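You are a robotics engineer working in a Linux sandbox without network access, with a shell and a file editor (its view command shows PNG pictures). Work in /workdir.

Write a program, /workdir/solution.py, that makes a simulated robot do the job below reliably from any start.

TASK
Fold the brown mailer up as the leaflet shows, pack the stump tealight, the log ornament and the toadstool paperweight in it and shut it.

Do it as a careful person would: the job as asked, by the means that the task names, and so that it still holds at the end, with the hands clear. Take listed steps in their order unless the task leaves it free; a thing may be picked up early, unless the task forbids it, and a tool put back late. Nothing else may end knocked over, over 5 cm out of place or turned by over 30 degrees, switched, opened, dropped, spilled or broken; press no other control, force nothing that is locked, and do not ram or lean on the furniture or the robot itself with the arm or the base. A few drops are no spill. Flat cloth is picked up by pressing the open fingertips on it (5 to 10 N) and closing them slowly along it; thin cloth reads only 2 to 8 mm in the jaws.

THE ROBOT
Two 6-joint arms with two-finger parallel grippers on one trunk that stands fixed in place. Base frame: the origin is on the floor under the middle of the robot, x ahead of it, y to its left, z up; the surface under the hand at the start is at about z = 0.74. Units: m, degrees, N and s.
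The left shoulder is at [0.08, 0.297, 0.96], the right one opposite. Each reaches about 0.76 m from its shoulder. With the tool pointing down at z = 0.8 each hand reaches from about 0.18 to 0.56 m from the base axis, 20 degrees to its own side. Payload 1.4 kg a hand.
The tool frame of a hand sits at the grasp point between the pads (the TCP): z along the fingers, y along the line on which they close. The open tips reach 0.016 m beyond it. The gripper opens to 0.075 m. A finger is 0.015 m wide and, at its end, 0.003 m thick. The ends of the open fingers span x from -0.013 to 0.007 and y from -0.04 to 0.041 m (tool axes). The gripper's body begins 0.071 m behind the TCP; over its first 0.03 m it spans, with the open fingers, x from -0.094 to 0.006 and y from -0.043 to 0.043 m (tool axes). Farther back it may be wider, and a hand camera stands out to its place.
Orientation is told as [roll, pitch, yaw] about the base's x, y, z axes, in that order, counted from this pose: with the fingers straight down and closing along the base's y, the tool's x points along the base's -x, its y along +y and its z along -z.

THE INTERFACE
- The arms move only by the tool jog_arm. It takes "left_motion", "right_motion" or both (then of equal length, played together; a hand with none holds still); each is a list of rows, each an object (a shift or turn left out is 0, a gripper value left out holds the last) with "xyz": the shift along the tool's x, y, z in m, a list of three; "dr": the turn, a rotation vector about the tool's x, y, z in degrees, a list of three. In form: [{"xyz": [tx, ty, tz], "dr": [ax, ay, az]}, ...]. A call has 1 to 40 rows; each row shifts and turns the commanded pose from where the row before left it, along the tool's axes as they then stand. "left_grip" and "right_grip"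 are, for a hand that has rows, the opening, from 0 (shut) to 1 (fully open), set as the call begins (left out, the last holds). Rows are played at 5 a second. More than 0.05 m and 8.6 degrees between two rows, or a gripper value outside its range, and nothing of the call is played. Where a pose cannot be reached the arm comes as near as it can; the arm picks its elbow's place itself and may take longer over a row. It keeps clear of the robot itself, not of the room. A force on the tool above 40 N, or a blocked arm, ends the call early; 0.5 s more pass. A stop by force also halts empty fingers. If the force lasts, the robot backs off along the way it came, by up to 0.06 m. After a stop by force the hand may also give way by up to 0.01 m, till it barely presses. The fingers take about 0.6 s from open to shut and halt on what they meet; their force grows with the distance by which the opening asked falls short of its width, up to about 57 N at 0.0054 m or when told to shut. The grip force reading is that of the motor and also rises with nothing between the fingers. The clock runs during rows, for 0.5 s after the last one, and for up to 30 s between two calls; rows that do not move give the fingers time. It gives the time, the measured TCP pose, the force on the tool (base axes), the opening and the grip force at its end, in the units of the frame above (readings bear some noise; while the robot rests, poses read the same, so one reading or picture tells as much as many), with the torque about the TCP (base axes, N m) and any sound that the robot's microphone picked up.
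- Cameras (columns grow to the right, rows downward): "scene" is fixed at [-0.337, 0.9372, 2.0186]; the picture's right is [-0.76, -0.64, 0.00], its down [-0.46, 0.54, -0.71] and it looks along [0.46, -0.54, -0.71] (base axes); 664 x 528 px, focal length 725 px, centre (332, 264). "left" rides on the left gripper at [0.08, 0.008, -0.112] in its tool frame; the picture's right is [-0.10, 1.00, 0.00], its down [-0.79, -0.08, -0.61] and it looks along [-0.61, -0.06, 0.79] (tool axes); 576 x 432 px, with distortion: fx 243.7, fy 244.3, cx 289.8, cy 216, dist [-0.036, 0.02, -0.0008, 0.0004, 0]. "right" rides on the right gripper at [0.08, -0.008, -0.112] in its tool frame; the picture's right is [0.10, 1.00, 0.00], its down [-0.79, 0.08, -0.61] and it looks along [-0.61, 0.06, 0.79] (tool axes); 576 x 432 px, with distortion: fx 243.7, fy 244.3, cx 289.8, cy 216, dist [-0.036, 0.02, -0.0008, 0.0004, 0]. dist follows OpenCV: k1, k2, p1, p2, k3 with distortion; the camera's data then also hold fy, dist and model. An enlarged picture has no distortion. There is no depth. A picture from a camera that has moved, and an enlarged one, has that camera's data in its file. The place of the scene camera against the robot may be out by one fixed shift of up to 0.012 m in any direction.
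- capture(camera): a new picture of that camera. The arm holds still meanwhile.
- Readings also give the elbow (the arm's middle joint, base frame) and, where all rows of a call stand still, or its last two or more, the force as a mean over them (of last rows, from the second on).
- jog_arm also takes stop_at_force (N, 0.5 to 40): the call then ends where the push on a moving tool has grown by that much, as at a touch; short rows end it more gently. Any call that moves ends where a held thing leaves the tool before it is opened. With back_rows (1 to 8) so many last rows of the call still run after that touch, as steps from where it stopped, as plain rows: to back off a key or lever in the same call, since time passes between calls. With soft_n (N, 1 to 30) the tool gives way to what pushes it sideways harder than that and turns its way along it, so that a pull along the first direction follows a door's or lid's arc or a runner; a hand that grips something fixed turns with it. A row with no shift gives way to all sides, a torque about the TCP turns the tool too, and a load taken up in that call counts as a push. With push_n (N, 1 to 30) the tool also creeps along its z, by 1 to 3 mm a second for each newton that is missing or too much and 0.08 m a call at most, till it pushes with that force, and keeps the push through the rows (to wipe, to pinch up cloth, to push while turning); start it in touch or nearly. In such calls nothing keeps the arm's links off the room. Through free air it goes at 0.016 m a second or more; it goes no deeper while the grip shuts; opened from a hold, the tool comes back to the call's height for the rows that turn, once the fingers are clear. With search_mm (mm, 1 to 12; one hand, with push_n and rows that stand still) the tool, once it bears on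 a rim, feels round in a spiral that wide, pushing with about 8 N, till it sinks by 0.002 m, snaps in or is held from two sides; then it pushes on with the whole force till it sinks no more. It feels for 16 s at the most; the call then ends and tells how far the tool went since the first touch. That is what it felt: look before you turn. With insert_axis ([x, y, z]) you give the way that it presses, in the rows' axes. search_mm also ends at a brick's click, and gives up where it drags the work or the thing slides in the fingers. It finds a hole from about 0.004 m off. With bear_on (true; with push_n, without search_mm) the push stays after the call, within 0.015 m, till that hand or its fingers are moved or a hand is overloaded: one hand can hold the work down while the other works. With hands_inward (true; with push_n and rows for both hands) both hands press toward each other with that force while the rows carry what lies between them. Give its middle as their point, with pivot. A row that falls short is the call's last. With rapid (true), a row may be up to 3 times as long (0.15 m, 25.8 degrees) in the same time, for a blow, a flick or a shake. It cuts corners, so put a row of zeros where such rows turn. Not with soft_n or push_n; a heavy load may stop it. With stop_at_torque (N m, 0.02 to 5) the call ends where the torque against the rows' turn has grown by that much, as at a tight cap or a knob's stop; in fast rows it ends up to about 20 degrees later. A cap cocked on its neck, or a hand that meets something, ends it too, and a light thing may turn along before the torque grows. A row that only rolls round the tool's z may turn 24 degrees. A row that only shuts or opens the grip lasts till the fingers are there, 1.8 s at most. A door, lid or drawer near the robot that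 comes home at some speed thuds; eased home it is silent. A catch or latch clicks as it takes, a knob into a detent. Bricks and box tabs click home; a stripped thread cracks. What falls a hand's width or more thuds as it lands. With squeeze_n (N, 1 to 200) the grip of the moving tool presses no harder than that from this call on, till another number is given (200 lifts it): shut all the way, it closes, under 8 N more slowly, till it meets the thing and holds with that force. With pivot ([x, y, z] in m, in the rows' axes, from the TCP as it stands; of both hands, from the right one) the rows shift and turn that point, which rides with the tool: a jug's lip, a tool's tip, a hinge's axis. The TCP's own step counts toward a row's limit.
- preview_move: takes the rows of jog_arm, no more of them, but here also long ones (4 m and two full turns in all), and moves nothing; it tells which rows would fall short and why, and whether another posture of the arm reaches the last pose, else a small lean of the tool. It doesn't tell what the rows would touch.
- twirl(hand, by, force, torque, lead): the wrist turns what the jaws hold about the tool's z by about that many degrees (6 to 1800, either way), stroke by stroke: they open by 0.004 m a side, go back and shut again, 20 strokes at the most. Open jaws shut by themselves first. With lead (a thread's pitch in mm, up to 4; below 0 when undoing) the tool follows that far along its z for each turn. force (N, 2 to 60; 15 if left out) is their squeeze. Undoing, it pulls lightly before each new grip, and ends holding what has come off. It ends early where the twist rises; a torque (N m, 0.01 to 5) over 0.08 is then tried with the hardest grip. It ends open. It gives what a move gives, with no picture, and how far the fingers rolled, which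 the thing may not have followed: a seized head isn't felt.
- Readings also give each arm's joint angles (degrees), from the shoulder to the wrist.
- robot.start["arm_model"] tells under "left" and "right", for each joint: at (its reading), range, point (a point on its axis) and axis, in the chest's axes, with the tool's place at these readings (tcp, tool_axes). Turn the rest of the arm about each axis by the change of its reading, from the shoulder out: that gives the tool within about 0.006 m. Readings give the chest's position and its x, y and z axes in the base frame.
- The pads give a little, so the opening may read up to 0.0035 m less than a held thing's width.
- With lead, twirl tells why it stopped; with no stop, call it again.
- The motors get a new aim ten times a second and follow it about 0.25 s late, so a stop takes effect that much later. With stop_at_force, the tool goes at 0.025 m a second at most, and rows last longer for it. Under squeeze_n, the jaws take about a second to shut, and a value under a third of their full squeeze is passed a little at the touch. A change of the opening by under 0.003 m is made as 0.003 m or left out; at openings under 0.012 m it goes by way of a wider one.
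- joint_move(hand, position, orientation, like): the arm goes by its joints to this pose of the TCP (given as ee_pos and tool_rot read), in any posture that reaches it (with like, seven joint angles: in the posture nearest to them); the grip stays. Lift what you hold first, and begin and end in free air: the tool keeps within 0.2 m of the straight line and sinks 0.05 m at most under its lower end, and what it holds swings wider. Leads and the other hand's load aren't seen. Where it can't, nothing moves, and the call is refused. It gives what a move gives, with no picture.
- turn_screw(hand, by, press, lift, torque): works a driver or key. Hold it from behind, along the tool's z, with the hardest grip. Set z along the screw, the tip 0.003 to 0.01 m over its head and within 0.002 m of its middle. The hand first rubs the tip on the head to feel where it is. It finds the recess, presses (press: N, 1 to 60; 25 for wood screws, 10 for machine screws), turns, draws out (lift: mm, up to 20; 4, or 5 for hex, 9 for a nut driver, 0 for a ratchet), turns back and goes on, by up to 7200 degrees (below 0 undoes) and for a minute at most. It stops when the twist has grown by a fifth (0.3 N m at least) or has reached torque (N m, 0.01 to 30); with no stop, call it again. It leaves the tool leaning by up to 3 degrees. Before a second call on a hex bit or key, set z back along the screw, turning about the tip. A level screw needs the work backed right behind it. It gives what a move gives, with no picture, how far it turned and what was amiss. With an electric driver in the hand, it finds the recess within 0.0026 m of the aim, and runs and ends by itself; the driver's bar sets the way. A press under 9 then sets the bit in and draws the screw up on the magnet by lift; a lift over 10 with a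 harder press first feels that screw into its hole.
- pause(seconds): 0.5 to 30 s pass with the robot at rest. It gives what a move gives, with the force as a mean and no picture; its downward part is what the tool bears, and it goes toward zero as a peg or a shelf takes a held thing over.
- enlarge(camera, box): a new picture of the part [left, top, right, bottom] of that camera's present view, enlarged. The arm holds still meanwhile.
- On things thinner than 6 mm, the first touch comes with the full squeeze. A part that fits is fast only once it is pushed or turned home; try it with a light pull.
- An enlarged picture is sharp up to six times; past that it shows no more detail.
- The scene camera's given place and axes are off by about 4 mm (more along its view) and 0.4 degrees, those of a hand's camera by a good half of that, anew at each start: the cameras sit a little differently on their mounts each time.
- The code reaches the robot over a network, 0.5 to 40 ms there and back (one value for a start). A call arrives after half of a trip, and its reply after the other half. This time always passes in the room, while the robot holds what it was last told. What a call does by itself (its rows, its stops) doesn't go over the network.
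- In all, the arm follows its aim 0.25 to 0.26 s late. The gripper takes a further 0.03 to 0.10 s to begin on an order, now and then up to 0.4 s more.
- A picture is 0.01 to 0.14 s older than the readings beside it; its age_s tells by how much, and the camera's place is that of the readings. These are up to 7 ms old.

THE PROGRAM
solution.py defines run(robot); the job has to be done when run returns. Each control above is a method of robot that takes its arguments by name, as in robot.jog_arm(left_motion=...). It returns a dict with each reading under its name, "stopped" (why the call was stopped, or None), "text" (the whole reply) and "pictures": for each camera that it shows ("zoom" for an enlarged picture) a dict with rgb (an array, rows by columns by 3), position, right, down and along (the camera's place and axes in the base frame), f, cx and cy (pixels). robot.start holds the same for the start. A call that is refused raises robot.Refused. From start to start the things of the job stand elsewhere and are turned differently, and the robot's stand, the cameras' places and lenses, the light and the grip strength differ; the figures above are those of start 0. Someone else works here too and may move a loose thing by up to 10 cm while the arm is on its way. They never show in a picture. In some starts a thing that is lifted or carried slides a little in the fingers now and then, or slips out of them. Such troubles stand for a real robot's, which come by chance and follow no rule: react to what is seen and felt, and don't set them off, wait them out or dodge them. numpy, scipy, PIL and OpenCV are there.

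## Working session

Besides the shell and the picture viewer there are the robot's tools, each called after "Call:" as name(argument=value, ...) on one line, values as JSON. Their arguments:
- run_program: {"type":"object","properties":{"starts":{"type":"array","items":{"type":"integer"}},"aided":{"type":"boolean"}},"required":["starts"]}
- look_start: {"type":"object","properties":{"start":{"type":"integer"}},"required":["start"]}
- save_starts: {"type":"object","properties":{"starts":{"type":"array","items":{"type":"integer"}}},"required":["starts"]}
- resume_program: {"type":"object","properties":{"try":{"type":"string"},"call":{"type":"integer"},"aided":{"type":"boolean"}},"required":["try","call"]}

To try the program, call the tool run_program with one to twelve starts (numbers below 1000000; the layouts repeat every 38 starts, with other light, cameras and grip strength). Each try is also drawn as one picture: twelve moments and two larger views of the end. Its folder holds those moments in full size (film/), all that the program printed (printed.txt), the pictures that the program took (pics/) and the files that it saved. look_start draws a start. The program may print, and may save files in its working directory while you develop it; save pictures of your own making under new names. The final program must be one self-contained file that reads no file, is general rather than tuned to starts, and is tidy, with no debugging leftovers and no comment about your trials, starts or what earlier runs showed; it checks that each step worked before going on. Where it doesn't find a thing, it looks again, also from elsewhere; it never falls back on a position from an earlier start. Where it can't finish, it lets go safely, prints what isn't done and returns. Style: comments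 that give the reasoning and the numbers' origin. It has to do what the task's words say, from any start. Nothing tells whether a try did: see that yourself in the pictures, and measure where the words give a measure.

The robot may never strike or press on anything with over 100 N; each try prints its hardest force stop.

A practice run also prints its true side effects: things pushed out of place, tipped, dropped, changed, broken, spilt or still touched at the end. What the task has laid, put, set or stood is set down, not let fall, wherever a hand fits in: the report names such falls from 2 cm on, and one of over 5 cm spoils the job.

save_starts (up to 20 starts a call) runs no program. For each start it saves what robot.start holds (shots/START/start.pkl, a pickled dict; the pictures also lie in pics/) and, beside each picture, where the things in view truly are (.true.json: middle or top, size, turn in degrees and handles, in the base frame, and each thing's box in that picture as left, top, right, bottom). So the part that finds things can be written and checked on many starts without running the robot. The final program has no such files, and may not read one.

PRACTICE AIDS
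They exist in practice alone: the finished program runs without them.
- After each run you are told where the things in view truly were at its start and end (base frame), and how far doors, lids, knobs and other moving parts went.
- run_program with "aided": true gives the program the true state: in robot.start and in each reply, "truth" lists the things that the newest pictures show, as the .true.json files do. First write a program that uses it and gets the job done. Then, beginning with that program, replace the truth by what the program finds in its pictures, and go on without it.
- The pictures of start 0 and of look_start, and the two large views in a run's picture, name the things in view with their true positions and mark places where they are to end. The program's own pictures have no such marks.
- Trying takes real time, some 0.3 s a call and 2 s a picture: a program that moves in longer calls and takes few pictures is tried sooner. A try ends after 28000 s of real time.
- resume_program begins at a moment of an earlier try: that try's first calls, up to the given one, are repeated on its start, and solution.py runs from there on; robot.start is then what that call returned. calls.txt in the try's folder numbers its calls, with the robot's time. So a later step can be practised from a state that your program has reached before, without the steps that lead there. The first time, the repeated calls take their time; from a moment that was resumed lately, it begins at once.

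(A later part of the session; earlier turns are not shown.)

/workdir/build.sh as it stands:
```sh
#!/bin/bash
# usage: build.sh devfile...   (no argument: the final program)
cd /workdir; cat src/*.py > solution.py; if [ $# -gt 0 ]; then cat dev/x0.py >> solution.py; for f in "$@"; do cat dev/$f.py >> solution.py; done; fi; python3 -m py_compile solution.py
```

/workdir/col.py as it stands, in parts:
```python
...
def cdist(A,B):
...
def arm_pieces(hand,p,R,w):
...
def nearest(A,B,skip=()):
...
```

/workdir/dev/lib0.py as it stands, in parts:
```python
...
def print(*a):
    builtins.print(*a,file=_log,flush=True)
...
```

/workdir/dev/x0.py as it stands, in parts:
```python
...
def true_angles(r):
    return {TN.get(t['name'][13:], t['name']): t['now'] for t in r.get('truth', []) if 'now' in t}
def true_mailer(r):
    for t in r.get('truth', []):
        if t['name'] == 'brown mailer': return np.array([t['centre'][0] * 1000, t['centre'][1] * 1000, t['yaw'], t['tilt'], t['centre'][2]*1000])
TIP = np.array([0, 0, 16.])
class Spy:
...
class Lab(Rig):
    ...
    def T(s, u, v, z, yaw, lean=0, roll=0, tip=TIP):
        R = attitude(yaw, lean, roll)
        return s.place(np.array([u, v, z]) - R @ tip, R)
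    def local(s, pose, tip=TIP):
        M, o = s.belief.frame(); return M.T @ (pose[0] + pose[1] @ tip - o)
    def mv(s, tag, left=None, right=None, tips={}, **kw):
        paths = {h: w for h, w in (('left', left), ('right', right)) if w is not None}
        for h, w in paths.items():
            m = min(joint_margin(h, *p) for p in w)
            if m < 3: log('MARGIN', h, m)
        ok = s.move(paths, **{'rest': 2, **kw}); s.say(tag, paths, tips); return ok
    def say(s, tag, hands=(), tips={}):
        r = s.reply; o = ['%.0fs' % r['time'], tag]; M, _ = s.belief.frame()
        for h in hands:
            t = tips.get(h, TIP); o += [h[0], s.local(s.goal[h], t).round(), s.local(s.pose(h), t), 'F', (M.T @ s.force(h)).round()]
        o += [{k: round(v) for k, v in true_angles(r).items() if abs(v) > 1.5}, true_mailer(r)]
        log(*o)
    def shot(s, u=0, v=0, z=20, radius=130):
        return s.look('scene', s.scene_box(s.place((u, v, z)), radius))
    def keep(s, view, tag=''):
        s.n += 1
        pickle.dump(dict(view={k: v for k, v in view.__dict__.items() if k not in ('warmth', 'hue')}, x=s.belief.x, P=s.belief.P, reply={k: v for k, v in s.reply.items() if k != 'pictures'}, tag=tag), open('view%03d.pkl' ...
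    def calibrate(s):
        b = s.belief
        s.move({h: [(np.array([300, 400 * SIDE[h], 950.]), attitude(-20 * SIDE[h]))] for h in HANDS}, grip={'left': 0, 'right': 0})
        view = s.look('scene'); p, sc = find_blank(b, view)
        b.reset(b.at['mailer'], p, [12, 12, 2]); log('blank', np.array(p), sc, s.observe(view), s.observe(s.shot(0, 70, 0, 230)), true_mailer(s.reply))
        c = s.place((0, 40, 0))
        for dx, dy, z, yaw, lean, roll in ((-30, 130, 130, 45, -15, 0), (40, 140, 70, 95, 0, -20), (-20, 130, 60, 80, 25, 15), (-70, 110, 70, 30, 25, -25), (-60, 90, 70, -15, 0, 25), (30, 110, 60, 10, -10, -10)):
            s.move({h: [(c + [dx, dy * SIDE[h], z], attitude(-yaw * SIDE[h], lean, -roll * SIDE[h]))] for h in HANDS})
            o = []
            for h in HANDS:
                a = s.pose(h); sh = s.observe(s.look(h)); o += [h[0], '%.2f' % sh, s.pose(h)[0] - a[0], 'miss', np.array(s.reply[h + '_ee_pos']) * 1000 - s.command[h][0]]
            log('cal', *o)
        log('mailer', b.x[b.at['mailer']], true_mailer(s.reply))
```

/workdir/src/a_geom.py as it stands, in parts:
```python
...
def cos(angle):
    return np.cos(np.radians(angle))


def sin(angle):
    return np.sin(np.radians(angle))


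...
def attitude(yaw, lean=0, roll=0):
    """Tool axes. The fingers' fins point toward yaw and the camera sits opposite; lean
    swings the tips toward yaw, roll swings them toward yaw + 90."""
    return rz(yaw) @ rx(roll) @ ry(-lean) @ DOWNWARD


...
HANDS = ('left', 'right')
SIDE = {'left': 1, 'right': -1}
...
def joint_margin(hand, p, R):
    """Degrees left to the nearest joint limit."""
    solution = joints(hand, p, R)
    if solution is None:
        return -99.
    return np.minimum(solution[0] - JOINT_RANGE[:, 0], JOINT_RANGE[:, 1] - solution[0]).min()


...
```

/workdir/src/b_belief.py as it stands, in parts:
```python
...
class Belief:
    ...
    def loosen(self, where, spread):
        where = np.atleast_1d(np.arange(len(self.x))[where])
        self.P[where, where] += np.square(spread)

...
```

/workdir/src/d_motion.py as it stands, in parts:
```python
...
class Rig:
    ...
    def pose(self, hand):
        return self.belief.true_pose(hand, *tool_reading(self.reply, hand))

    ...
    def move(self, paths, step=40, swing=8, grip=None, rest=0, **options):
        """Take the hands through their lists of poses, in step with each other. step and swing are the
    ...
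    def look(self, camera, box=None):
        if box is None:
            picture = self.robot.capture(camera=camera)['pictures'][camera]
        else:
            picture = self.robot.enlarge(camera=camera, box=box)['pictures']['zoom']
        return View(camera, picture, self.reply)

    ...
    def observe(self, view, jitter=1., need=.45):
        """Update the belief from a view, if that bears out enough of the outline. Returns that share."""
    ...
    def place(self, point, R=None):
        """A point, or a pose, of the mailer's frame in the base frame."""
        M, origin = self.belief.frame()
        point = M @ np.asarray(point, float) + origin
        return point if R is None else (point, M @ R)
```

```bash
cd /workdir
python3 - <<'E'
s=open('/workdir/dev/x0.py').read()
s=s.replace("c = s.place((0, 40, 0))","c = s.place((0, 50, 0)); c[:2] = c[:2].clip([400, -50], [470, 100])")
s=s.replace("((-30, 130, 130, 45, -15, 0), (40, 140, 70, 95, 0, -20), (-20, 130, 60, 80, 25, 15), (-70, 110, 70, 30, 25, -25), (-60, 90, 70, -15, 0, 25), (30, 110, 60, 10, -10, -10))","CAL")
s=s.replace("TIP = np","CAL = ((-40, 160, 130, 45, 0, 0), (30, 160, 70, 95, 0, -20), (-20, 140, 60, 80, 25, 15), (-50, 140, 70, 30, 25, -25), (-40, 90, 70, -15, 10, 25), (10, 130, 60, 5, -5, -5))\nTIP = np")
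open('/workdir/dev/x0.py','w').write(s)
from col import *
CAL=eval(s.split('CAL = ')[1].split('\n')[0])
for c in ([400,-50,740],[470,100,740],[400,100,740],[470,-50,740]):
  o=[]
  for dx,dy,z,yaw,lean,roll in CAL:
    P={h:(np.array(c)+[dx,dy*SIDE[h],z],attitude(-yaw*SIDE[h],lean,-roll*SIDE[h])) for h in HANDS}
    A=[arm_pieces(h,*P[h],0) for h in HANDS]
    o.append((round(min(joint_margin(h,*P[h]) for h in HANDS)),round(nearest(*A)[0]),round(cdist(A[0]['j6'][0],A[1]['j6'][0]))))
  print(o)
E
./build.sh x1
```

```text
[(29, 126, 258), (45, 129, 241), (42, 159, 331), (35, 76, 186), (44, 149, 309), (22, 137, 221)]Traceback (most recent call last):
  File "<stdin>", line 12, in <module>
  File "/workdir/col.py", line 22, in arm_pieces
    q,pt,ax=joints(hand,p,R)
    ^^^^^^^
TypeError: cannot unpack non-iterable NoneType object
```

```bash
cd /workdir && sed -i 's/clip(\[400, -50\], \[470, 100\])/clip([390, -40], [420, 50])/' dev/x0.py && python3 - <<'E'
from col import *
s=open('/workdir/dev/x0.py').read()
CAL=eval(s.split('CAL = ')[1].split('\n')[0])
for c in ([390,-40,740],[420,50,740],[390,50,740]):
  print([round(min(joint_margin(h,np.array(c)+[dx,dy*SIDE[h],z],attitude(-yaw*SIDE[h],lean,-roll*SIDE[h])) for h in HANDS)) for dx,dy,z,yaw,lean,roll in CAL])
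E
./build.sh x1
```

```text
[31, 47, 45, 35, 42, 25]
[27, 43, 40, 39, 49, 17]
[30, 45, 44, 34, 42, 24]
```

Call:
run_program(starts=[22,25], aided=true)

```text
start 22: the program ran to its end; ended at 68 s after 46 calls; force stops 0; side effects: mailer is still touched; picture: runs/014_start22/film.png
truly, at the start (base frame, m): brown mailer middle [0.407, 0.004, 0.741], turned -101.0 degrees; stump tealight middle [0.324, 0.222, 0.75], turned 47.0 degrees; brown mailer inside top [0.411, 0.003, 0.743], turned -101.0 degrees; log ornament middle [0.447, 0.277, 0.75], turned -112.0 degrees; toadstool paperweight middle [0.598, -0.297, 0.75], turned -25.0 degrees; brown mailer left front ear middle [0.348, 0.131, 0.741], turned to -0.0 degrees (shut 90.0, open 0.0); brown mailer right front ear middle [0.304, -0.092, 0.741], turned to -0.0 degrees (shut 90.0, open 0.0); brown mailer front wall middle [0.325, 0.02, 0.741], turned to 0.0 degrees (shut 90.0, open 0.0); brown mailer left outer wall middle [0.43, 0.125, 0.741], turned to -0.0 degrees (shut 90.0, open 0.0); brown mailer left wall top middle [0.437, 0.157, 0.741], turned to 0.0 degrees (shut 90.0, open 0.0); brown mailer left inner wall middle [0.443, 0.189, 0.741], turned to 0.0 degrees (shut 90.0, open 0.0); brown mailer right outer wall middle [0.383, -0.117, 0.741], turned to -0.0 degrees (shut 90.0, open 0.0); brown mailer right wall top middle [0.377, -0.149, 0.741], turned to 0.0 degrees (shut 90.0, open 0.0); brown mailer right inner wall middle [0.371, -0.181, 0.741], turned to 0.0 degrees (shut 90.0, open 0.0); brown mailer left back ear middle [0.509, 0.1, 0.741], turned to 0.0 degrees (shut 90.0, open 0.0); brown mailer right back ear middle [0.466, -0.123, 0.741], turned to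 0.0 degrees (shut 90.0, open 0.0)
truly, at the end (base frame, m): brown mailer middle [0.407, 0.004, 0.741], turned -101.0 degrees; stump tealight middle [0.324, 0.222, 0.75], turned 47.0 degrees; brown mailer inside top [0.411, 0.003, 0.743], turned -101.0 degrees; log ornament middle [0.447, 0.277, 0.75], turned -112.0 degrees; toadstool paperweight middle [0.598, -0.297, 0.75], turned -25.0 degrees; brown mailer right inner wall middle [0.371, -0.181, 0.742], turned to 0.2 degrees (shut 90.0, open 0.0); brown mailer right wall top middle [0.377, -0.149, 0.742], turned to -0.1 degrees (shut 90.0, open 0.0); brown mailer left outer wall middle [0.431, 0.124, 0.742], turned to 0.0 degrees (shut 90.0, open 0.0); brown mailer front wall middle [0.326, 0.02, 0.742], turned to 0.0 degrees (shut 90.0, open 0.0); brown mailer back wall middle [0.489, -0.012, 0.741], turned to 0.0 degrees (shut 90.0, open 0.0); brown mailer right outer wall middle [0.383, -0.117, 0.742], turned to 0.0 degrees (shut 90.0, open 0.0); brown mailer left front ear middle [0.349, 0.131, 0.742], turned to 0.0 degrees (shut 90.0, open 0.0); brown mailer left back ear middle [0.51, 0.099, 0.742], turned to 0.0 degrees (shut 90.0, open 0.0); brown mailer left wall top middle [0.437, 0.157, 0.742], turned to -0.0 degrees (shut 90.0, open 0.0); brown mailer right back ear middle [0.466, -0.124, 0.742], turned to 0.0 degrees (shut 90.0, open 0.0); brown mailer right front ear middle [0.305, -0.092, 0.742], turned to -0.0 degrees (shut 90.0, open 0.0)
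truly, parts that move: brown mailer left front ear turns from 90 (shut) to 0 (open) degrees: -0 at the start, -0 to -0 on the way, 0 at the end; brown mailer right front ear turns from 90 (shut) to 0 (open) degrees: -0 at the start, -0 to -0 on the way, -0 at the end; brown mailer front wall turns from 90 (shut) to 0 (open) degrees: 0 at the start, 0 to 0 on the way, 0 at the end; brown mailer left outer wall turns from 90 (shut) to 0 (open) degrees: -0 at the start, -0 to -0 on the way, 0 at the end; brown mailer left wall top turns from 90 (shut) to 0 (open) degrees: 0 at the start, 0 to 0 on the way, -0 at the end; brown mailer left inner wall turns from 90 (shut) to 0 (open) degrees: 0 at the start, 0 to 0 on the way, -0 at the end; brown mailer right outer wall turns from 90 (shut) to 0 (open) degrees: -0 at the start, -0 to -0 on the way, 0 at the end; brown mailer right wall top turns from 90 (shut) to 0 (open) degrees: 0 at the start, -0.1 to 0 on the way, -0.1 at the end

start 25: the program ran to its end; ended at 55 s after 47 calls; force stops 0; side effects: mailer is still touched; picture: runs/014_start25/film.png
truly, at the start (base frame, m): brown mailer middle [0.375, 0.024, 0.741], turned -74.0 degrees; stump tealight middle [0.395, 0.351, 0.75], turned 171.0 degrees; brown mailer inside top [0.379, 0.025, 0.743], turned -74.0 degrees; log ornament middle [0.594, 0.3, 0.75], turned 91.0 degrees; toadstool paperweight middle [0.539, -0.203, 0.75], turned -149.0 degrees; brown mailer left inner wall middle [0.325, 0.205, 0.741], turned to 0.0 degrees (shut 90.0, open 0.0); brown mailer left wall top middle [0.333, 0.174, 0.741], turned to 0.0 degrees (shut 90.0, open 0.0); brown mailer left outer wall middle [0.342, 0.142, 0.741], turned to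 -0.0 degrees (shut 90.0, open 0.0); brown mailer left back ear middle [0.424, 0.155, 0.741], turned to 0.0 degrees (shut 90.0, open 0.0); brown mailer left front ear middle [0.265, 0.111, 0.741], turned to -0.0 degrees (shut 90.0, open 0.0); brown mailer left lid wing middle [0.507, 0.168, 0.741], turned to 0.0 degrees (shut 90.0, open 0.0); brown mailer back wall middle [0.456, 0.046, 0.741], turned to -0.0 degrees (shut 90.0, open 0.0); brown mailer lid middle [0.534, 0.068, 0.741], turned to -0.0 degrees (shut 90.0, open 0.0); brown mailer front wall middle [0.295, 0.002, 0.741], turned to -0.0 degrees (shut 90.0, open 0.0); resin scale middle [0.38, -0.72, 0.887], turned -90.0 degrees; brown mailer tuck flap middle [0.61, 0.089, 0.741], turned to -0.0 degrees (shut 90.0, open 0.0)
truly, at the end (base frame, m): brown mailer middle [0.377, 0.021, 0.741], turned -74.0 degrees; stump tealight middle [0.395, 0.351, 0.75], turned 171.0 degrees; brown mailer inside top [0.381, 0.022, 0.743], turned -74.0 degrees; log ornament middle [0.594, 0.3, 0.75], turned 91.0 degrees; brown mailer back wall middle [0.458, 0.044, 0.742], turned to 0.0 degrees (shut 90.0, open 0.0); brown mailer front wall middle [0.297, -0.001, 0.742], turned to -0.0 degrees (shut 90.0, open 0.0); brown mailer right front ear middle [0.329, -0.111, 0.741], turned to 0.0 degrees (shut 90.0, open 0.0); brown mailer right back ear middle [0.487, -0.066, 0.742], turned to 0.0 degrees (shut 90.0, open 0.0); brown mailer right outer wall middle [0.411, -0.097, 0.741], turned to 0.0 degrees (shut 90.0, open 0.0); brown mailer lid middle [0.537, 0.066, 0.742], turned to -0.0 degrees (shut 90.0, open 0.0); brown mailer left back ear middle [0.426, 0.153, 0.742], turned to 0.0 degrees (shut 90.0, open 0.0);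 brown mailer right wall top middle [0.42, -0.129, 0.742], turned to -0.0 degrees (shut 90.0, open 0.0); brown mailer left outer wall middle [0.344, 0.139, 0.742], turned to 0.0 degrees (shut 90.0, open 0.0); brown mailer left front ear middle [0.268, 0.108, 0.742], turned to -0.0 degrees (shut 90.0, open 0.0); brown mailer right lid wing middle [0.565, -0.034, 0.742], turned to -0.0 degrees (shut 90.0, open 0.0); brown mailer left lid wing middle [0.509, 0.166, 0.742], turned to 0.0 degrees (shut 90.0, open 0.0)
truly, parts that move: brown mailer left inner wall turns from 90 (shut) to 0 (open) degrees: 0 at the start, 0 to 0 on the way, 0 at the end; brown mailer left wall top turns from 90 (shut) to 0 (open) degrees: 0 at the start, 0 to 0 on the way, 0 at the end; brown mailer left outer wall turns from 90 (shut) to 0 (open) degrees: -0 at the start, -0 to -0 on the way, 0 at the end; brown mailer left back ear turns from 90 (shut) to 0 (open) degrees: 0 at the start, 0 to 0 on the way, 0 at the end; brown mailer left front ear turns from 90 (shut) to 0 (open) degrees: -0 at the start, -0 to -0 on the way, -0 at the end; brown mailer left lid wing turns from 90 (shut) to 0 (open) degrees: 0 at the start, 0 to 0 on the way, 0 at the end; brown mailer back wall turns from 90 (shut) to 0 (open) degrees: -0 at the start, -0 to -0 on the way, 0 at the end; brown mailer lid turns from 90 (shut) to 0 (open) degrees: -0 at the start, -0 to -0 on the way, -0 at the end
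```

```bash
cd /workdir && cat runs/014*/log.txt | cut -c1-260
```

```text
blank [ 412.    8. -102.] 0.61938244 0.574468085106383 0.6382978723404256 [ 407.    4. -101.    0.  741.]
cal l 0.61 [12.5 -8.7 -3.4] miss [-3.3  1.2  0.8] r 0.75 [9.3 2.6 4.8] miss [-1.3 -3.3  1.3]
cal l 0.83 [ 0.4 -0.6 -0.7] miss [ 0.2 -0.8  3.7] r 0.82 [-1.1 -1.  -0.7] miss [-1.6  0.6  0.4]
cal l 0.73 [-1.1  1.6  5.2] miss [1.6 0.1 1.4] r 0.76 [ 0.5  1.3 -1.6] miss [-0.4 -0.   1.9]
cal l 0.64 [ 0.2 -0.4  0.6] miss [ 1.7 -1.1  1.1] r 0.71 [ 0.5 -0.8 -0.9] miss [1.2 0.3 3.5]
cal l 0.76 [ 0.2 -0.3  0.9] miss [0.4 0.4 2.4] r 0.70 [-0.2  0.   0.1] miss [1.  0.6 1.7]
cal l 0.85 [ 1.  -1.   1.2] miss [ 2.6 -0.1  3. ] r 0.74 [ 0.5  0.1 -0.1] miss [-0.9 -0.   1.1]
mailer [ 418.9    5.5 -101.3] [ 407.    4. -101.    0.  741.]
19s up l [-40.   0.  80.] [-41.2  -0.7  77.7] F [1. 3. 0.] r [216.   0.  84.] [216.6  -1.3  82.7] F [-0.  2. -0.] {} [ 407.    4. -101.    0.  741.]
21s down l [-40.   0. -12.] [-41.1   1.8   8.2] F [-1. -2.  9.] r [228.   0.  -2.] [228.2   0.5   2.8] F [ 1. -1.  4.] {} [ 407.    4. -101.    0.  741.]
23s in r [203.  -0.  -2.] [220.  -0.   3.] F [ 6. -2.  6.] {} [ 407.    4. -101.    0.  741.]
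25s lift r [199.  -0.  40.] [202.9  -0.3  34.1] F [ 0.  0. -1.] {} [ 407.    4. -101.    0.  741.]
27s lift r [167.   0.  89.] [169.2   0.1  85.1] F [ 1. -0. -1.] {} [ 407.    4. -101.    0.  741.]
29s off r [241.   0.  28.] [240.6   2.5  29.5] F [-0.  0.  1.] {} [ 407.    4. -101.    0.  741.]
32s push60 r [117.   0.  43.] [119.4  -2.2  40.5] F [ 1. -0. -1.] {} [ 407.    4. -101.    0.  741.]
35s back r [223.   0.  13.] [223.8   0.5  12.1] F [-0. -2.  0.] {} [ 407.    4. -101.    0.  741.]
38s push75 r [106.   0.  48.] [106.6  -1.   44.4] F [ 0.  0. -1.] {} [ 407.    4. -101.    0.  741.]
40s back r [223.   0.  13.] [222.    1.   14.2] F [-0. -2.  1.] {} [ 407.    4. -101.    0.  741.]
44s push90 r [93.  0. 49.] [95.6 -0.4 48.8] F [ 1. -1.  1.] {} [ 407.    4. -101.    0.  741.]
46s back r [223.   0.  13.] [221.6   2.3  14.8] F [-0. -1.  0.] {} [ 407.    4. -101.    0.  741.]
50s push105 r [81.  0. 48.] [82.3 -1.1 49.6] F [ 1. -1.  1.] {} [ 407.    4. -101.    0.  741.]
53s back r [223.   0.  13.] [222.4   1.2  14.6] F [-0. -0.  1.] {} [ 407.    4. -101.    0.  741.]
56s push120 r [69.  0. 43.] [71.3 -1.  43.1] F [ 1. -1.  0.] {} [ 407.    4. -101.    0.  741.]
60s back r [223.   0.  13.] [222.7   3.3  14.7] F [-0. -1.  1.] {} [ 407.    4. -101.    0.  741.]
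68s wait {} [ 407.    4. -101.    0.  741.]
blank [372.  28. -75.] 0.74152213 0.6152482269503546 0.7145390070921985 [375.  24. -74.   0. 741.]
cal l 0.78 [-6.2  3.6  1.1] miss [-2.8  1.4  0.3] r 0.75 [1.4 2.7 0.7] miss [-0.3 -1.  -0.4]
cal l 0.83 [-1.  -2.5  0.4] miss [ 0.8 -1.7  1.7] r 0.88 [ 1.3 -2.5  0.1] miss [-1.4  0.5 -1.6]
cal l 0.78 [ 1.7 -1.1 -3.1] miss [-0.1  0.   0.5] r 0.81 [-0.1  0.3  0. ] miss [-0.1  0.6  0.2]
cal l 0.69 [1.  0.7 0.9] miss [ 0.7 -1.   2. ] r 0.71 [-0.7 -1.4  0. ] miss [ 0.8 -0.6 -0.2]
cal l 0.78 [ 0.1 -0.7  1.1] miss [ 0.4 -0.2  2.1] r 0.78 [-0.5 -0.   0. ] miss [-0.1 -1.1  1.3]
cal l 0.83 [ 1.1 -0.3  1.4] miss [-0.7  0.9  1.1] r 0.86 [-0.7  0.2 -0.3] miss [-0.1  0.5  0.5]
mailer [373.1  23.3 -74.3] [375.  24. -74.   0. 741.]
19s up l [-25.  40.  80.] [-27.1  39.8  78. ] F [ 1.  2. -0.] r [ 126. -112.   84.] [ 127.9 -111.6   83. ] F [-0.  1. -0.] {} [375.  24. -74.   0. 741.]
20s up l [25. 40. 80.] [25.3 40.4 81.5] F [-2. -2. -1.] r [  25. -122.   80.] [  26.  -121.1   80. ] F [ 1. -1.  0.] {} [375.  24. -74.   0. 741.]
22s down l [ 25.  40. -12.] [28.9 41.4  7.9] F [-3. -1.  7.] r [  25. -122.   -2.] [  25.6 -121.     3.2] F [ 2. -4. 11.] {} [377.  22. -74.   0. 741.]
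24s in r [ 25. -99.  -2.] [  26.9 -118.4    3.2] F [  3. -10.  17.] {} [377.  22. -74.   0. 741.]
26s lift r [ 25. -89.  31.] [ 22.9 -92.4  28.3] F [ 0. -0. -1.] {} [377.  21. -74.   0. 741.]
28s lift r [ 25. -78.  43.] [ 24.4 -80.6  40.1] F [-0. -1. -1.] {} [377.  21. -74.   0. 741.]
29s off r [  25. -132.   46.] [  24.8 -131.5   46.6] F [-0.  1. -0.] {} [377.  21. -74.   0. 741.]
   #32 jog_arm 12 right hand out of reach, approached as far as the arm can: row 2 (row 2: the arm would meet the robot's body; short by 0.005 m and 2.0 degrees)
30s push75 r [  25. -129.   28.] [  24.8 -129.4   28.4] F [-0. -0.  0.] {} [377.  21. -74.   0. 741.]
   #34 jog_arm 10 right hand out of reach, approached as far as the arm can: row 8 (row 8: the arm would meet the robot's body; short by 0.011 m and 0.0 degrees)
32s back r [  26. -117.   18.] [  26.5 -117.4   18.4] F [ 0.  0. -0.] {} [377.  21. -74.   0. 741.]
   #35 jog_arm 12 right hand out of reach, approached as far as the arm can: row 1 (row 1: the arm would meet the robot's body; short by 0.008 m and 0.0 degrees)
33s push90 r [  26. -117.   18.] [  26.5 -117.4   18.3] F [-1. -2.  0.] {} [377.  21. -74.   0. 741.]
   #37 jog_arm 11 right hand out of reach, approached as far as the arm can: row 9 (row 9: the arm would meet the robot's body; short by 0.01 m and 0.0 degrees)
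35s back r [  25. -117.   23.] [  25.3 -117.3   22.7] F [-0.  1. -0.] {} [377.  21. -74.   0. 741.]
   #38 jog_arm 13 right hand out of reach, approached as far as the arm can: row 1 (row 1: the arm would meet the robot's body; short by 0.008 m and 0.0 degrees)
36s push105 r [  25. -118.   22.] [  25.  -117.9   22.4] F [ 0.  1. -2.] {} [377.  21. -74.   0. 741.]
   #40 jog_arm 13 right hand out of reach, approached as far as the arm can: row 11 (row 11: the arm would meet the robot's body; short by 0.01 m and 0.0 degrees)
39s back r [  26. -117.   22.] [  25.6 -116.8   21.7] F [-0.  2. -3.] {} [377.  21. -74.   0. 741.]
   #41 jog_arm 14 right hand out of reach, approached as far as the arm can: row 1 (row 1: the arm would meet the robot's body; short by 0.009 m and 0.0 degrees)
40s push120 r [  25. -117.   22.] [  25.4 -116.9   21.8] F [ 0.  2. -0.] {} [377.  21. -74.   0. 741.]
   #43 jog_arm 14 right hand out of reach, approached as far as the arm can: row 12 (row 12: the arm would meet the robot's body; short by 0.009 m and 0.0 degrees)
43s back r [  25. -118.   22.] [  25.3 -117.8   21.6] F [-0.  1.  0.] {} [377.  21. -74.   0. 741.]
   #44 jog_arm 15 right hand out of reach, approached as far as the arm can: row 1 (row 1: the arm would meet the robot's body; short by 0.009 m and 0.0 degrees)
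44s push135 r [  25. -117.   22.] [  24.8 -117.5   22. ] F [-0.  0. -1.] {} [377.  21. -74.   0. 741.]
   #46 jog_arm 15 right hand out of reach, approached as far as the arm can: row 13 (row 13: the arm would meet the robot's body; short by 0.009 m and 0.0 degrees)
47s back r [  27. -118.   21.] [  26.5 -117.8   20.9] F [ 1. -1.  0.] {} [377.  21. -74.   0. 741.]
55s wait {} [377.  21. -74.   0. 741.]
```

```bash
cd /workdir && cat > dev/x1.py <<'E'
def run(robot):
    s = Lab(robot); s.calibrate(); T = s.T
    y = true_mailer(robot.start)[1]
    def relook():
        s.belief.loosen(s.belief.at['mailer'], [3, 3, 1]); s.observe(s.look('right')); s.look('scene')
    if y < 10:      # side wall
        A = np.array([0, -12.5, 18]); tips = {'right': A}; L = 124.2
        def arc(th, r, roll=20, dz=0): return T(93.3 + r * cos(th), 0, 1 + dz + r * sin(th), 90, 0, roll, A)
        s.mv('up', [T(-40, 0, 80, 20, 20)], [T(228, 0, 80, 90, 0, 20, A)], grip={'right': 25})
        s.mv('down', [T(-40, 0, 15, 20, 20), T(-40, 0, -12, 20, 20)])
        top = 15; ths = (60, 75, 90, 105, 120); big = 40; name = 'outer+'
    else:
        A = np.array([0, 12.5, 18]); tips = {'right': A}; L = 59
        def arc(th, r, roll=20, dz=0): return T(25, -54 - r * cos(th), 1 + dz + r * sin(th), 180, 20, -roll, A)
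        s.mv('up', [T(-25, 40, 80, 10, 30, -15)], [T(120, -122, 80, 150, 20, -20, A)], grip={'right': 25})
        s.mv('down', [T(25, 40, 80, 10, 30, -15), T(25, 40, 15, 10, 30, -15), T(25, 40, -12, 10, 30, -15)])
        top = 25; ths = (75, 90, 105, 120, 135); big = 25; name = 'front'
    for roll, pre in ((0, 18), (10, 12), (25, 12), (10, 20), (20, 20)):
        s.move({'right': [arc(0, L + 20, roll, 30), arc(0, L + 6, roll, 12)]}); relook()
        s.mv('touch %d %d' % (roll, pre), None, [arc(0, L + 6, roll, -2)], tips, step=7)
        s.mv('in', None, [arc(0, L - pre * k / 3, roll, z) for k, z in ((1, -1), (2, 0), (3, 1), (3, 2))], tips, step=7, rest=0)
        s.mv('lift', None, [arc(0, L - pre, roll, z) for z in (3.5, 5, 7)] + [arc(t, L - pre, roll, 3) for t in np.linspace(top / 3, top, 4)], tips, step=8)
        if pre == 20 and roll == 20: break
        s.mv('off', None, [arc(top, L + 20, roll)], tips)
        if true_angles(s.reply).get(name, 0) > 8: break
    s.mv('lift', None, [arc(t, L - 10) for t in range(top + 5, 56, 5)], tips, step=12); s.shot(*s.local(s.goal['right'])[:2])
    s.mv('off', None, [arc(50, L + 25), arc(10, L + 25)], tips)
    for th in ths:
        if true_angles(s.reply).get(name, 0) < 3: break
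        s.mv('push%d' % th, None, [arc(0, L + 10, big, 2), arc(0, 50, big, 3)] + [arc(t, 48, big) for t in range(30, th + 1, 15)], tips, step=20)
        s.shot(*s.local(s.goal['right'])[:2])
        s.mv('back', None, [arc(t, 48, big) for t in range(th, 15, -15)] + [arc(5, L + 10, big)], tips, step=25)
    s.reply = robot.pause(seconds=5); s.say('wait')
E
./build.sh x1
```

```text
(no output)
```

Call:
run_program(starts=[22,5], aided=true)

```text
start 22: the program ran to its end; ended at 69 s after 61 calls; force stops 0; side effects: mailer is still touched; picture: runs/015_start22/film.png
truly, at the start (base frame, m): brown mailer middle [0.407, 0.004, 0.741], turned -101.0 degrees; stump tealight middle [0.324, 0.222, 0.75], turned 47.0 degrees; brown mailer inside top [0.411, 0.003, 0.743], turned -101.0 degrees; log ornament middle [0.447, 0.277, 0.75], turned -112.0 degrees; toadstool paperweight middle [0.598, -0.297, 0.75], turned -25.0 degrees; brown mailer left front ear middle [0.348, 0.131, 0.741], turned to -0.0 degrees (shut 90.0, open 0.0); brown mailer right front ear middle [0.304, -0.092, 0.741], turned to -0.0 degrees (shut 90.0, open 0.0); brown mailer front wall middle [0.325, 0.02, 0.741], turned to 0.0 degrees (shut 90.0, open 0.0); brown mailer left outer wall middle [0.43, 0.125, 0.741], turned to -0.0 degrees (shut 90.0, open 0.0); brown mailer left wall top middle [0.437, 0.157, 0.741], turned to 0.0 degrees (shut 90.0, open 0.0); brown mailer left inner wall middle [0.443, 0.189, 0.741], turned to 0.0 degrees (shut 90.0, open 0.0); brown mailer right outer wall middle [0.383, -0.117, 0.741], turned to -0.0 degrees (shut 90.0, open 0.0); brown mailer right wall top middle [0.377, -0.149, 0.741], turned to 0.0 degrees (shut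 90.0, open 0.0); brown mailer right inner wall middle [0.371, -0.181, 0.741], turned to 0.0 degrees (shut 90.0, open 0.0); brown mailer left back ear middle [0.509, 0.1, 0.741], turned to 0.0 degrees (shut 90.0, open 0.0); brown mailer right back ear middle [0.466, -0.123, 0.741], turned to 0.0 degrees (shut 90.0, open 0.0)
truly, at the end (base frame, m): brown mailer middle [0.407, 0.004, 0.741], turned -101.0 degrees; stump tealight middle [0.324, 0.222, 0.75], turned 47.0 degrees; brown mailer inside top [0.411, 0.003, 0.743], turned -101.0 degrees; log ornament middle [0.447, 0.277, 0.75], turned -112.0 degrees; toadstool paperweight middle [0.598, -0.297, 0.75], turned -25.0 degrees; brown mailer right inner wall middle [0.371, -0.181, 0.742], turned to 0.2 degrees (shut 90.0, open 0.0); brown mailer left outer wall middle [0.431, 0.124, 0.742], turned to 0.0 degrees (shut 90.0, open 0.0); brown mailer right wall top middle [0.377, -0.149, 0.742], turned to 0.1 degrees (shut 90.0, open 0.0); brown mailer front wall middle [0.326, 0.02, 0.742], turned to 0.0 degrees (shut 90.0, open 0.0); brown mailer back wall middle [0.489, -0.013, 0.741], turned to 0.0 degrees (shut 90.0, open 0.0); brown mailer left front ear middle [0.349, 0.131, 0.742], turned to 0.0 degrees (shut 90.0, open 0.0); brown mailer left back ear middle [0.51, 0.099, 0.742], turned to 0.0 degrees (shut 90.0, open 0.0); brown mailer left wall top middle [0.437, 0.157, 0.742], turned to -0.0 degrees (shut 90.0, open 0.0); brown mailer right outer wall middle [0.383, -0.117, 0.741], turned to -0.0 degrees (shut 90.0, open 0.0); brown mailer left inner wall middle [0.444, 0.188, 0.742], turned to -0.0 degrees (shut 90.0, open 0.0); brown mailer right back ear middle [0.466, -0.124, 0.742], turned to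 0.0 degrees (shut 90.0, open 0.0)
truly, parts that move: brown mailer left front ear turns from 90 (shut) to 0 (open) degrees: -0 at the start, -0 to -0 on the way, 0 at the end; brown mailer right front ear turns from 90 (shut) to 0 (open) degrees: -0 at the start, -0 to -0 on the way, -0 at the end; brown mailer front wall turns from 90 (shut) to 0 (open) degrees: 0 at the start, 0 to 0 on the way, 0 at the end; brown mailer left outer wall turns from 90 (shut) to 0 (open) degrees: -0 at the start, -0 to -0 on the way, 0 at the end; brown mailer left wall top turns from 90 (shut) to 0 (open) degrees: 0 at the start, 0 to 0 on the way, -0 at the end; brown mailer left inner wall turns from 90 (shut) to 0 (open) degrees: 0 at the start, 0 to 0 on the way, -0 at the end; brown mailer right outer wall turns from 90 (shut) to 0 (open) degrees: -0 at the start, -0 to 7.2 on the way, -0 at the end; brown mailer right wall top turns from 90 (shut) to 0 (open) degrees: 0 at the start, -0.1 to 5.6 on the way, 0.1 at the end

start 5: the program ran to its end; ended at 67 s after 61 calls; force stops 0; side effects: none; picture: runs/015_start5/film.png
truly, at the start (base frame, m): brown mailer middle [0.431, 0.027, 0.741], turned -107.0 degrees; stump tealight middle [0.391, 0.279, 0.75], turned -1.0 degrees; brown mailer inside top [0.435, 0.026, 0.743], turned -107.0 degrees; log ornament middle [0.63, 0.201, 0.75], turned -147.0 degrees; toadstool paperweight middle [0.419, -0.331, 0.75], turned -12.0 degrees; brown mailer right inner wall middle [0.375, -0.152, 0.741], turned to 0.0 degrees (shut 90.0, open 0.0); brown mailer right front ear middle [0.319, -0.057, 0.741], turned to -0.0 degrees (shut 90.0, open 0.0); brown mailer right wall top middle [0.385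, -0.121, 0.741], turned to 0.0 degrees (shut 90.0, open 0.0); brown mailer right outer wall middle [0.395, -0.09, 0.741], turned to -0.0 degrees (shut 90.0, open 0.0); brown mailer right back ear middle [0.476, -0.106, 0.741], turned to 0.0 degrees (shut 90.0, open 0.0); brown mailer front wall middle [0.352, 0.052, 0.741], turned to 0.0 degrees (shut 90.0, open 0.0); brown mailer back wall middle [0.511, 0.002, 0.741], turned to -0.0 degrees (shut 90.0, open 0.0); brown mailer right lid wing middle [0.559, -0.121, 0.741], turned to 0.0 degrees (shut 90.0, open 0.0); brown mailer left front ear middle [0.387, 0.16, 0.741], turned to -0.0 degrees (shut 90.0, open 0.0); brown mailer lid middle [0.589, -0.022, 0.741], turned to -0.0 degrees (shut 90.0, open 0.0); brown mailer left outer wall middle [0.468, 0.145, 0.741], turned to -0.0 degrees (shut 90.0, open 0.0)
truly, at the end (base frame, m): brown mailer middle [0.481, 0.012, 0.742], turned -104.0 degrees; stump tealight middle [0.391, 0.279, 0.75], turned -1.0 degrees; brown mailer inside top [0.484, 0.011, 0.743], turned -104.0 degrees; log ornament middle [0.63, 0.201, 0.75], turned -147.0 degrees; toadstool paperweight middle [0.419, -0.331, 0.75], turned -12.0 degrees; brown mailer front wall middle [0.4, 0.032, 0.742], turned to -0.0 degrees (shut 90.0, open 0.0); brown mailer right front ear middle [0.373, -0.078, 0.742], turned to 0.0 degrees (shut 90.0, open 0.0); brown mailer back wall middle [0.562, -0.009, 0.742], turned to 0.0 degrees (shut 90.0, open 0.0); brown mailer left outer wall middle [0.511, 0.131, 0.742], turned to -0.0 degrees (shut 90.0, open 0.0); brown mailer left front ear middle [0.429, 0.142, 0.742], turned to 0.0 degrees (shut 90.0, open 0.0); brown mailer left back ear middle [0.588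, 0.102, 0.742], turned to 0.0 degrees (shut 90.0, open 0.0); brown mailer right outer wall middle [0.45, -0.107, 0.742], turned to 0.0 degrees (shut 90.0, open 0.0); brown mailer left wall top middle [0.519, 0.163, 0.742], turned to 0.0 degrees (shut 90.0, open 0.0); brown mailer right back ear middle [0.532, -0.119, 0.742], turned to 0.0 degrees (shut 90.0, open 0.0); brown mailer lid middle [0.641, -0.029, 0.742], turned to -0.0 degrees (shut 90.0, open 0.0); brown mailer right wall top middle [0.442, -0.139, 0.742], turned to 0.0 degrees (shut 90.0, open 0.0)
truly, parts that move: brown mailer right inner wall turns from 90 (shut) to 0 (open) degrees: 0 at the start, 0 to 0 on the way, 0 at the end; brown mailer right front ear turns from 90 (shut) to 0 (open) degrees: -0 at the start, -0 to -0 on the way, 0 at the end; brown mailer right wall top turns from 90 (shut) to 0 (open) degrees: 0 at the start, 0 to 0 on the way, 0 at the end; brown mailer right outer wall turns from 90 (shut) to 0 (open) degrees: -0 at the start, -0 to -0 on the way, 0 at the end; brown mailer right back ear turns from 90 (shut) to 0 (open) degrees: 0 at the start, 0 to 0 on the way, 0 at the end; brown mailer front wall turns from 90 (shut) to 0 (open) degrees: 0 at the start, 0 to 0 on the way, -0 at the end; brown mailer back wall turns from 90 (shut) to 0 (open) degrees: -0 at the start, -0 to -0 on the way, 0 at the end; brown mailer right lid wing turns from 90 (shut) to 0 (open) degrees: 0 at the start, 0 to 0 on the way, 0 at the end
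```

```bash
cd /workdir && cat runs/015*/log.txt | grep -v '^cal' | cut -c1-220
```

```text
blank [ 412.    8. -102.] 0.6250179 0.5780141843971631 0.6418439716312057 [ 407.    4. -101.    0.  741.]
mailer [ 418.9    5.7 -101.3] [ 407.    4. -101.    0.  741.]
20s up l [-40.   0.  80.] [-41.3  -0.9  77.6] F [1. 2. 0.] r [217.   0.  86.] [216.7  -0.9  85.2] F [-1.  2. -0.] {} [ 407.    4. -101.    0.  741.]
21s down l [-40.   0. -12.] [-41.1   1.8   7.9] F [-2. -3. 11.] {} [ 407.    4. -101.    0.  741.]
24s touch 0 18 r [224.  -0.  -1.] [223.8  -1.    2.8] F [ 1. -1.  2.] {} [ 407.    4. -101.    0.  741.]
26s in r [200.  -0.   3.] [201.6   1.    3.4] F [-0. -2.  0.] {} [ 407.    4. -101.    0.  741.]
28s lift r [196.  -0.  31.] [198.6   0.   27.7] F [ 0.  0. -1.] {} [ 407.    4. -101.    0.  741.]
29s off r [233.  -0.  38.] [233.   -0.   35.9] F [-1.  2. -0.] {} [ 407.    4. -101.    0.  741.]
32s touch 10 12 r [224.   0.  -1.] [223.7   1.7   0.6] F [0. 0. 3.] {} [ 407.    4. -101.    0.  741.]
34s in r [206.   0.   3.] [215.2  -0.1   2.4] F [ 3. -1.  1.] {} [ 407.    4. -101.    0.  741.]
36s lift r [202.   0.  33.] [209.4  -1.4  28.7] F [ 1.  1. -1.] {} [ 407.    4. -101.    0.  741.]
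37s off r [233.   0.  38.] [232.8   0.9  36.9] F [-1.  2. -1.] {} [ 407.    4. -101.    0.  741.]
40s touch 25 12 r [223.  -0.  -1.] [223.9   2.2   1.6] F [ 0. -0.  1.] {} [ 407.    4. -101.    0.  741.]
42s in r [205.  -0.   3.] [216.3   0.6   1.4] F [ 3. -0.  2.] {} [ 407.    4. -101.    0.  741.]
44s lift r [202.  -0.  33.] [213.4   0.7  26.9] F [ 3.  0. -1.] {'inner+': 5, 'top+': 5, 'outer+': 7} [ 407.    4. -101.    0.  741.]
45s off r [233.  -0.  38.] [233.4   0.4  37.6] F [-1.  1. -1.] {} [ 407.    4. -101.    0.  741.]
48s touch 10 20 r [224.   0.  -1.] [222.6   0.3   2.3] F [ 0. -0.  1.] {} [ 407.    4. -101.    0.  741.]
49s in r [198.   0.   3.] [215.5  -2.4   1.5] F [4. 0. 0.] {} [ 407.    4. -101.    0.  741.]
52s lift r [194.   0.  31.] [213.   -2.4  24.9] F [ 4. -0. -1.] {'inner+': 5, 'top+': 6, 'outer+': 6} [ 407.    4. -101.    0.  741.]
53s off r [233.   0.  38.] [233.2  -0.9  36.9] F [-1.  2. -1.] {} [ 407.    4. -101.    0.  741.]
56s touch 20 20 r [224.  -0.  -1.] [223.5   2.    1.3] F [ 0. -1.  1.] {} [ 407.    4. -101.    0.  741.]
57s in r [198.  -0.   3.] [215.4   0.6   0.9] F [ 5. -1.  2.] {} [ 407.    4. -101.    0.  741.]
60s lift r [194.  -0.  31.] [212.9   0.8  23.3] F [ 5.  0. -1.] {'inner+': 5, 'top+': 6, 'outer+': 5} [ 407.    4. -101.    0.  741.]
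62s lift r [159.  -0.  95.] [163.7   1.   90.2] F [ 0. -1. -1.] {} [ 407.    4. -101.    0.  741.]
64s off r [240.  -0.  27.] [239.7   2.4  26.2] F [-0. -0.  1.] {} [ 407.    4. -101.    0.  741.]
70s wait {} [ 407.    4. -101.    0.  741.]
blank [ 432.   28. -108.] 0.39013997 0.3191489361702128 0.30851063829787234 [ 431.   27. -107.    0.  741.]
mailer [ 436.7   27.  -107.2] [ 431.   27. -107.    0.  741.]
MARGIN left -99.0
19s up l [-25.  40.  80.] [-25.4  46.7  83.7] F [0. 0. 0.] r [ 126. -113.   86.] [ 126.8 -113.6   84.5] F [-2.  0. -1.] {} [ 431.   27. -107.    0.  741.]
MARGIN left -99.0
   #23 jog_arm 7 left hand out of reach, approached as far as the arm can: row 2 (row 2: joint 4 at its end (1 is at the shoulder); short by 0.025 m and 0.0 degrees)
20s down l [-4. 48. 87.] [-4.4 48.4 86.8] F [ 1. -1.  1.] {} [ 431.   27. -107.    0.  741.]
23s touch 0 18 r [  25. -119.   -1.] [  24.  -119.2    5.1] F [-0. -1.  2.] {} [ 431.   27. -107.    0.  741.]
25s in r [ 25. -95.   3.] [ 22.5 -97.4   5.9] F [-1. -2.  1.] {} [ 436.   27. -107.    0.  742.]
27s lift r [ 25. -91.  21.] [ 27.3 -94.1  17.3] F [-0. -0. -1.] {} [ 436.   27. -107.    0.  742.]
28s off r [  25. -126.   34.] [  24.9 -127.7   31.6] F [-2.  1. -1.] {} [ 436.   27. -107.    0.  742.]
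31s touch 10 12 r [  25. -119.   -1.] [  26.1 -120.7    2.6] F [ 2. -1.  4.] {} [ 436.   27. -107.    0.  742.]
32s in r [  25. -101.    3.] [  25.4 -104.7    3.4] F [1. 0. 1.] {} [ 444.   25. -107.    0.  742.]
35s lift r [ 25. -97.  24.] [  26.4 -100.7   19.5] F [-0.  0. -1.] {} [ 444.   25. -107.    0.  742.]
36s off r [  25. -126.   34.] [  22.5 -125.4   33.2] F [-2.  1. -1.] {} [ 444.   25. -107.    0.  742.]
38s touch 25 12 r [  25. -119.   -1.] [  25.2 -121.5    3. ] F [ 1. -2.  4.] {} [ 444.   25. -107.    0.  742.]
40s in r [  25. -101.    3.] [  28.1 -104.6    3.4] F [-0. -1.  2.] {} [ 452.   23. -106.    0.  742.]
42s lift r [ 25. -97.  24.] [ 27.3 -97.9  19.6] F [-0. -0. -1.] {} [ 453.   22. -106.    0.  742.]
44s off r [  25. -126.   34.] [  24.6 -124.1   33.7] F [-2.  1. -1.] {} [ 453.   22. -106.    0.  742.]
46s touch 10 20 r [  25. -119.   -1.] [  24.5 -119.7    2.7] F [ 1. -1.  2.] {} [ 453.   22. -106.    0.  742.]
48s in r [ 25. -93.   3.] [ 24.6 -94.5   3.6] F [ 1. -0. -0.] {} [ 469.   18. -105.    0.  742.]
50s lift r [ 25. -89.  20.] [ 27.2 -92.2  15.9] F [ 0. -0. -1.] {} [ 469.   18. -105.    0.  742.]
51s off r [  25. -126.   34.] [  23.6 -126.    33.3] F [-0. -0. -0.] {} [ 469.   18. -105.    0.  742.]
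54s touch 20 20 r [  25. -119.   -1.] [  25.8 -123.1    2.9] F [ 3. -3.  6.] {} [ 469.   18. -105.    0.  742.]
56s in r [ 25. -93.   3.] [ 28.3 -99.9   2.9] F [ 3. -2.  2.] {} [ 481.   13. -105.    0.  742.]
58s lift r [ 25. -89.  20.] [ 24.  -93.6  16.3] F [-0. -0. -1.] {} [ 481.   12. -104.    0.  742.]
60s lift r [ 25. -82.  41.] [ 26.7 -83.7  35.9] F [-0. -0. -1.] {} [ 481.   12. -104.    0.  742.]
62s off r [  25. -137.   16.] [  24.6 -137.3   18. ] F [0. 0. 1.] {} [ 481.   12. -104.    0.  742.]
67s wait {} [ 481.   12. -104.    0.  742.]
```

```bash
cd /workdir && cat > dev/x1.py <<'E'
def run(robot):
    s = Lab(robot); s.calibrate(); T = s.T
    y = true_mailer(robot.start)[1]
    def relook():
        s.belief.loosen(s.belief.at['mailer'], [3, 3, 1]); s.observe(s.look('right')); s.look('scene')
    if y < 10:      # side wall
        A = np.array([0, -12.5, 18]); tips = {'right': A}; L = 124.2
        def at(x, z, roll=20): return T(93.3 + x, 0, z, 90, 0, roll, A)
        def now(): p = s.local(s.pose('right'), A); return p[0] - 93.3, p[2]
        s.mv('up', [T(-40, 0, 80, 20, 20)], [T(228, 0, 80, 90, 0, 20, A)], grip={'right': 25})
        s.mv('down', [T(-40, 0, 15, 20, 20), T(-40, 0, -12, 20, 20)])
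        top = 15; ths = (60, 75, 90, 105, 120); big = 40; name = 'outer+'
    else:
        A = np.array([0, 12.5, 18]); tips = {'right': A}; L = 59
        def at(x, z, roll=20): return T(25, -54 - x, z, 180, 25, -roll, A)
        def now(): p = s.local(s.pose('right'), A); return -54 - p[1], p[2]
        s.mv('up', [T(-25, 35, 80, 10, 30, 0)], [T(120, -122, 80, 150, 20, -20, A)], grip={'right': 25})
        s.mv('down', [T(25, 35, 80, 10, 30), T(25, 35, 15, 10, 30), T(25, 35, -12, 10, 30)])
        top = 25; ths = (75, 90, 105, 120, 135, 150); big = 20; name = 'front'
    def arc(th, r, roll=20, dz=0): return at(r * cos(th), 1 + dz + r * sin(th), roll)
    roll, pre = 20, 20
    s.move({'right': [arc(0, L + 20, roll, 30), arc(0, L + 6, roll, 12)]}); relook()
    s.mv('touch', None, [arc(0, L + 6, roll, -1)], tips, step=7)
    s.mv('in', None, [arc(0, L - pre * k / 3, roll, z) for k, z in ((1, 0), (2, 1), (3, 2), (3, 3))], tips, step=7, rest=0)
    s.mv('lift', None, [arc(0, L - pre, roll, z) for z in (4, 5, 7)] + [arc(t, L - pre, roll, 3) for t in np.linspace(top / 3, top, 4)], tips, step=8)
    if y < 10:
        for x, z in ((92, 42), (82, 50), (70, 55), (55, 55), (40, 52), (25, 50)):
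            s.mv('on', None, [at(x, z)], tips, step=7, rest=0)
        s.shot(130, 0); s.keep(s.look('right')); s.keep(s.look('left'))
        s.mv('off', None, [at(90, 50), at(140, 30)], tips, step=20)
    else:
        for t in (35, 45, 55, 65): s.mv('on', None, [arc(t, L - 16)], tips, step=7, rest=0)
        s.shot(0, -80); s.keep(s.look('right')); s.keep(s.look('left'))
        s.mv('off', None, [arc(40, 50), arc(20, 70)], tips, step=20)
    for th in ths:
        if true_angles(s.reply).get(name, 0) < 3: break
        s.mv('push%d' % th, None, [arc(0, L + 10, big, 2), arc(0, 45, big, 3)] + [arc(t, 45, big) for t in range(30, th + 1, 15)], tips, step=20)
        s.shot(*s.local(s.goal['right'])[:2])
        s.mv('back', None, [arc(t, 45, big) for t in range(th, 15, -15)] + [arc(5, L + 10, big)], tips, step=25)
    s.reply = robot.pause(seconds=5); s.say('wait')
E
./build.sh x1
```

```text
(no output)
```

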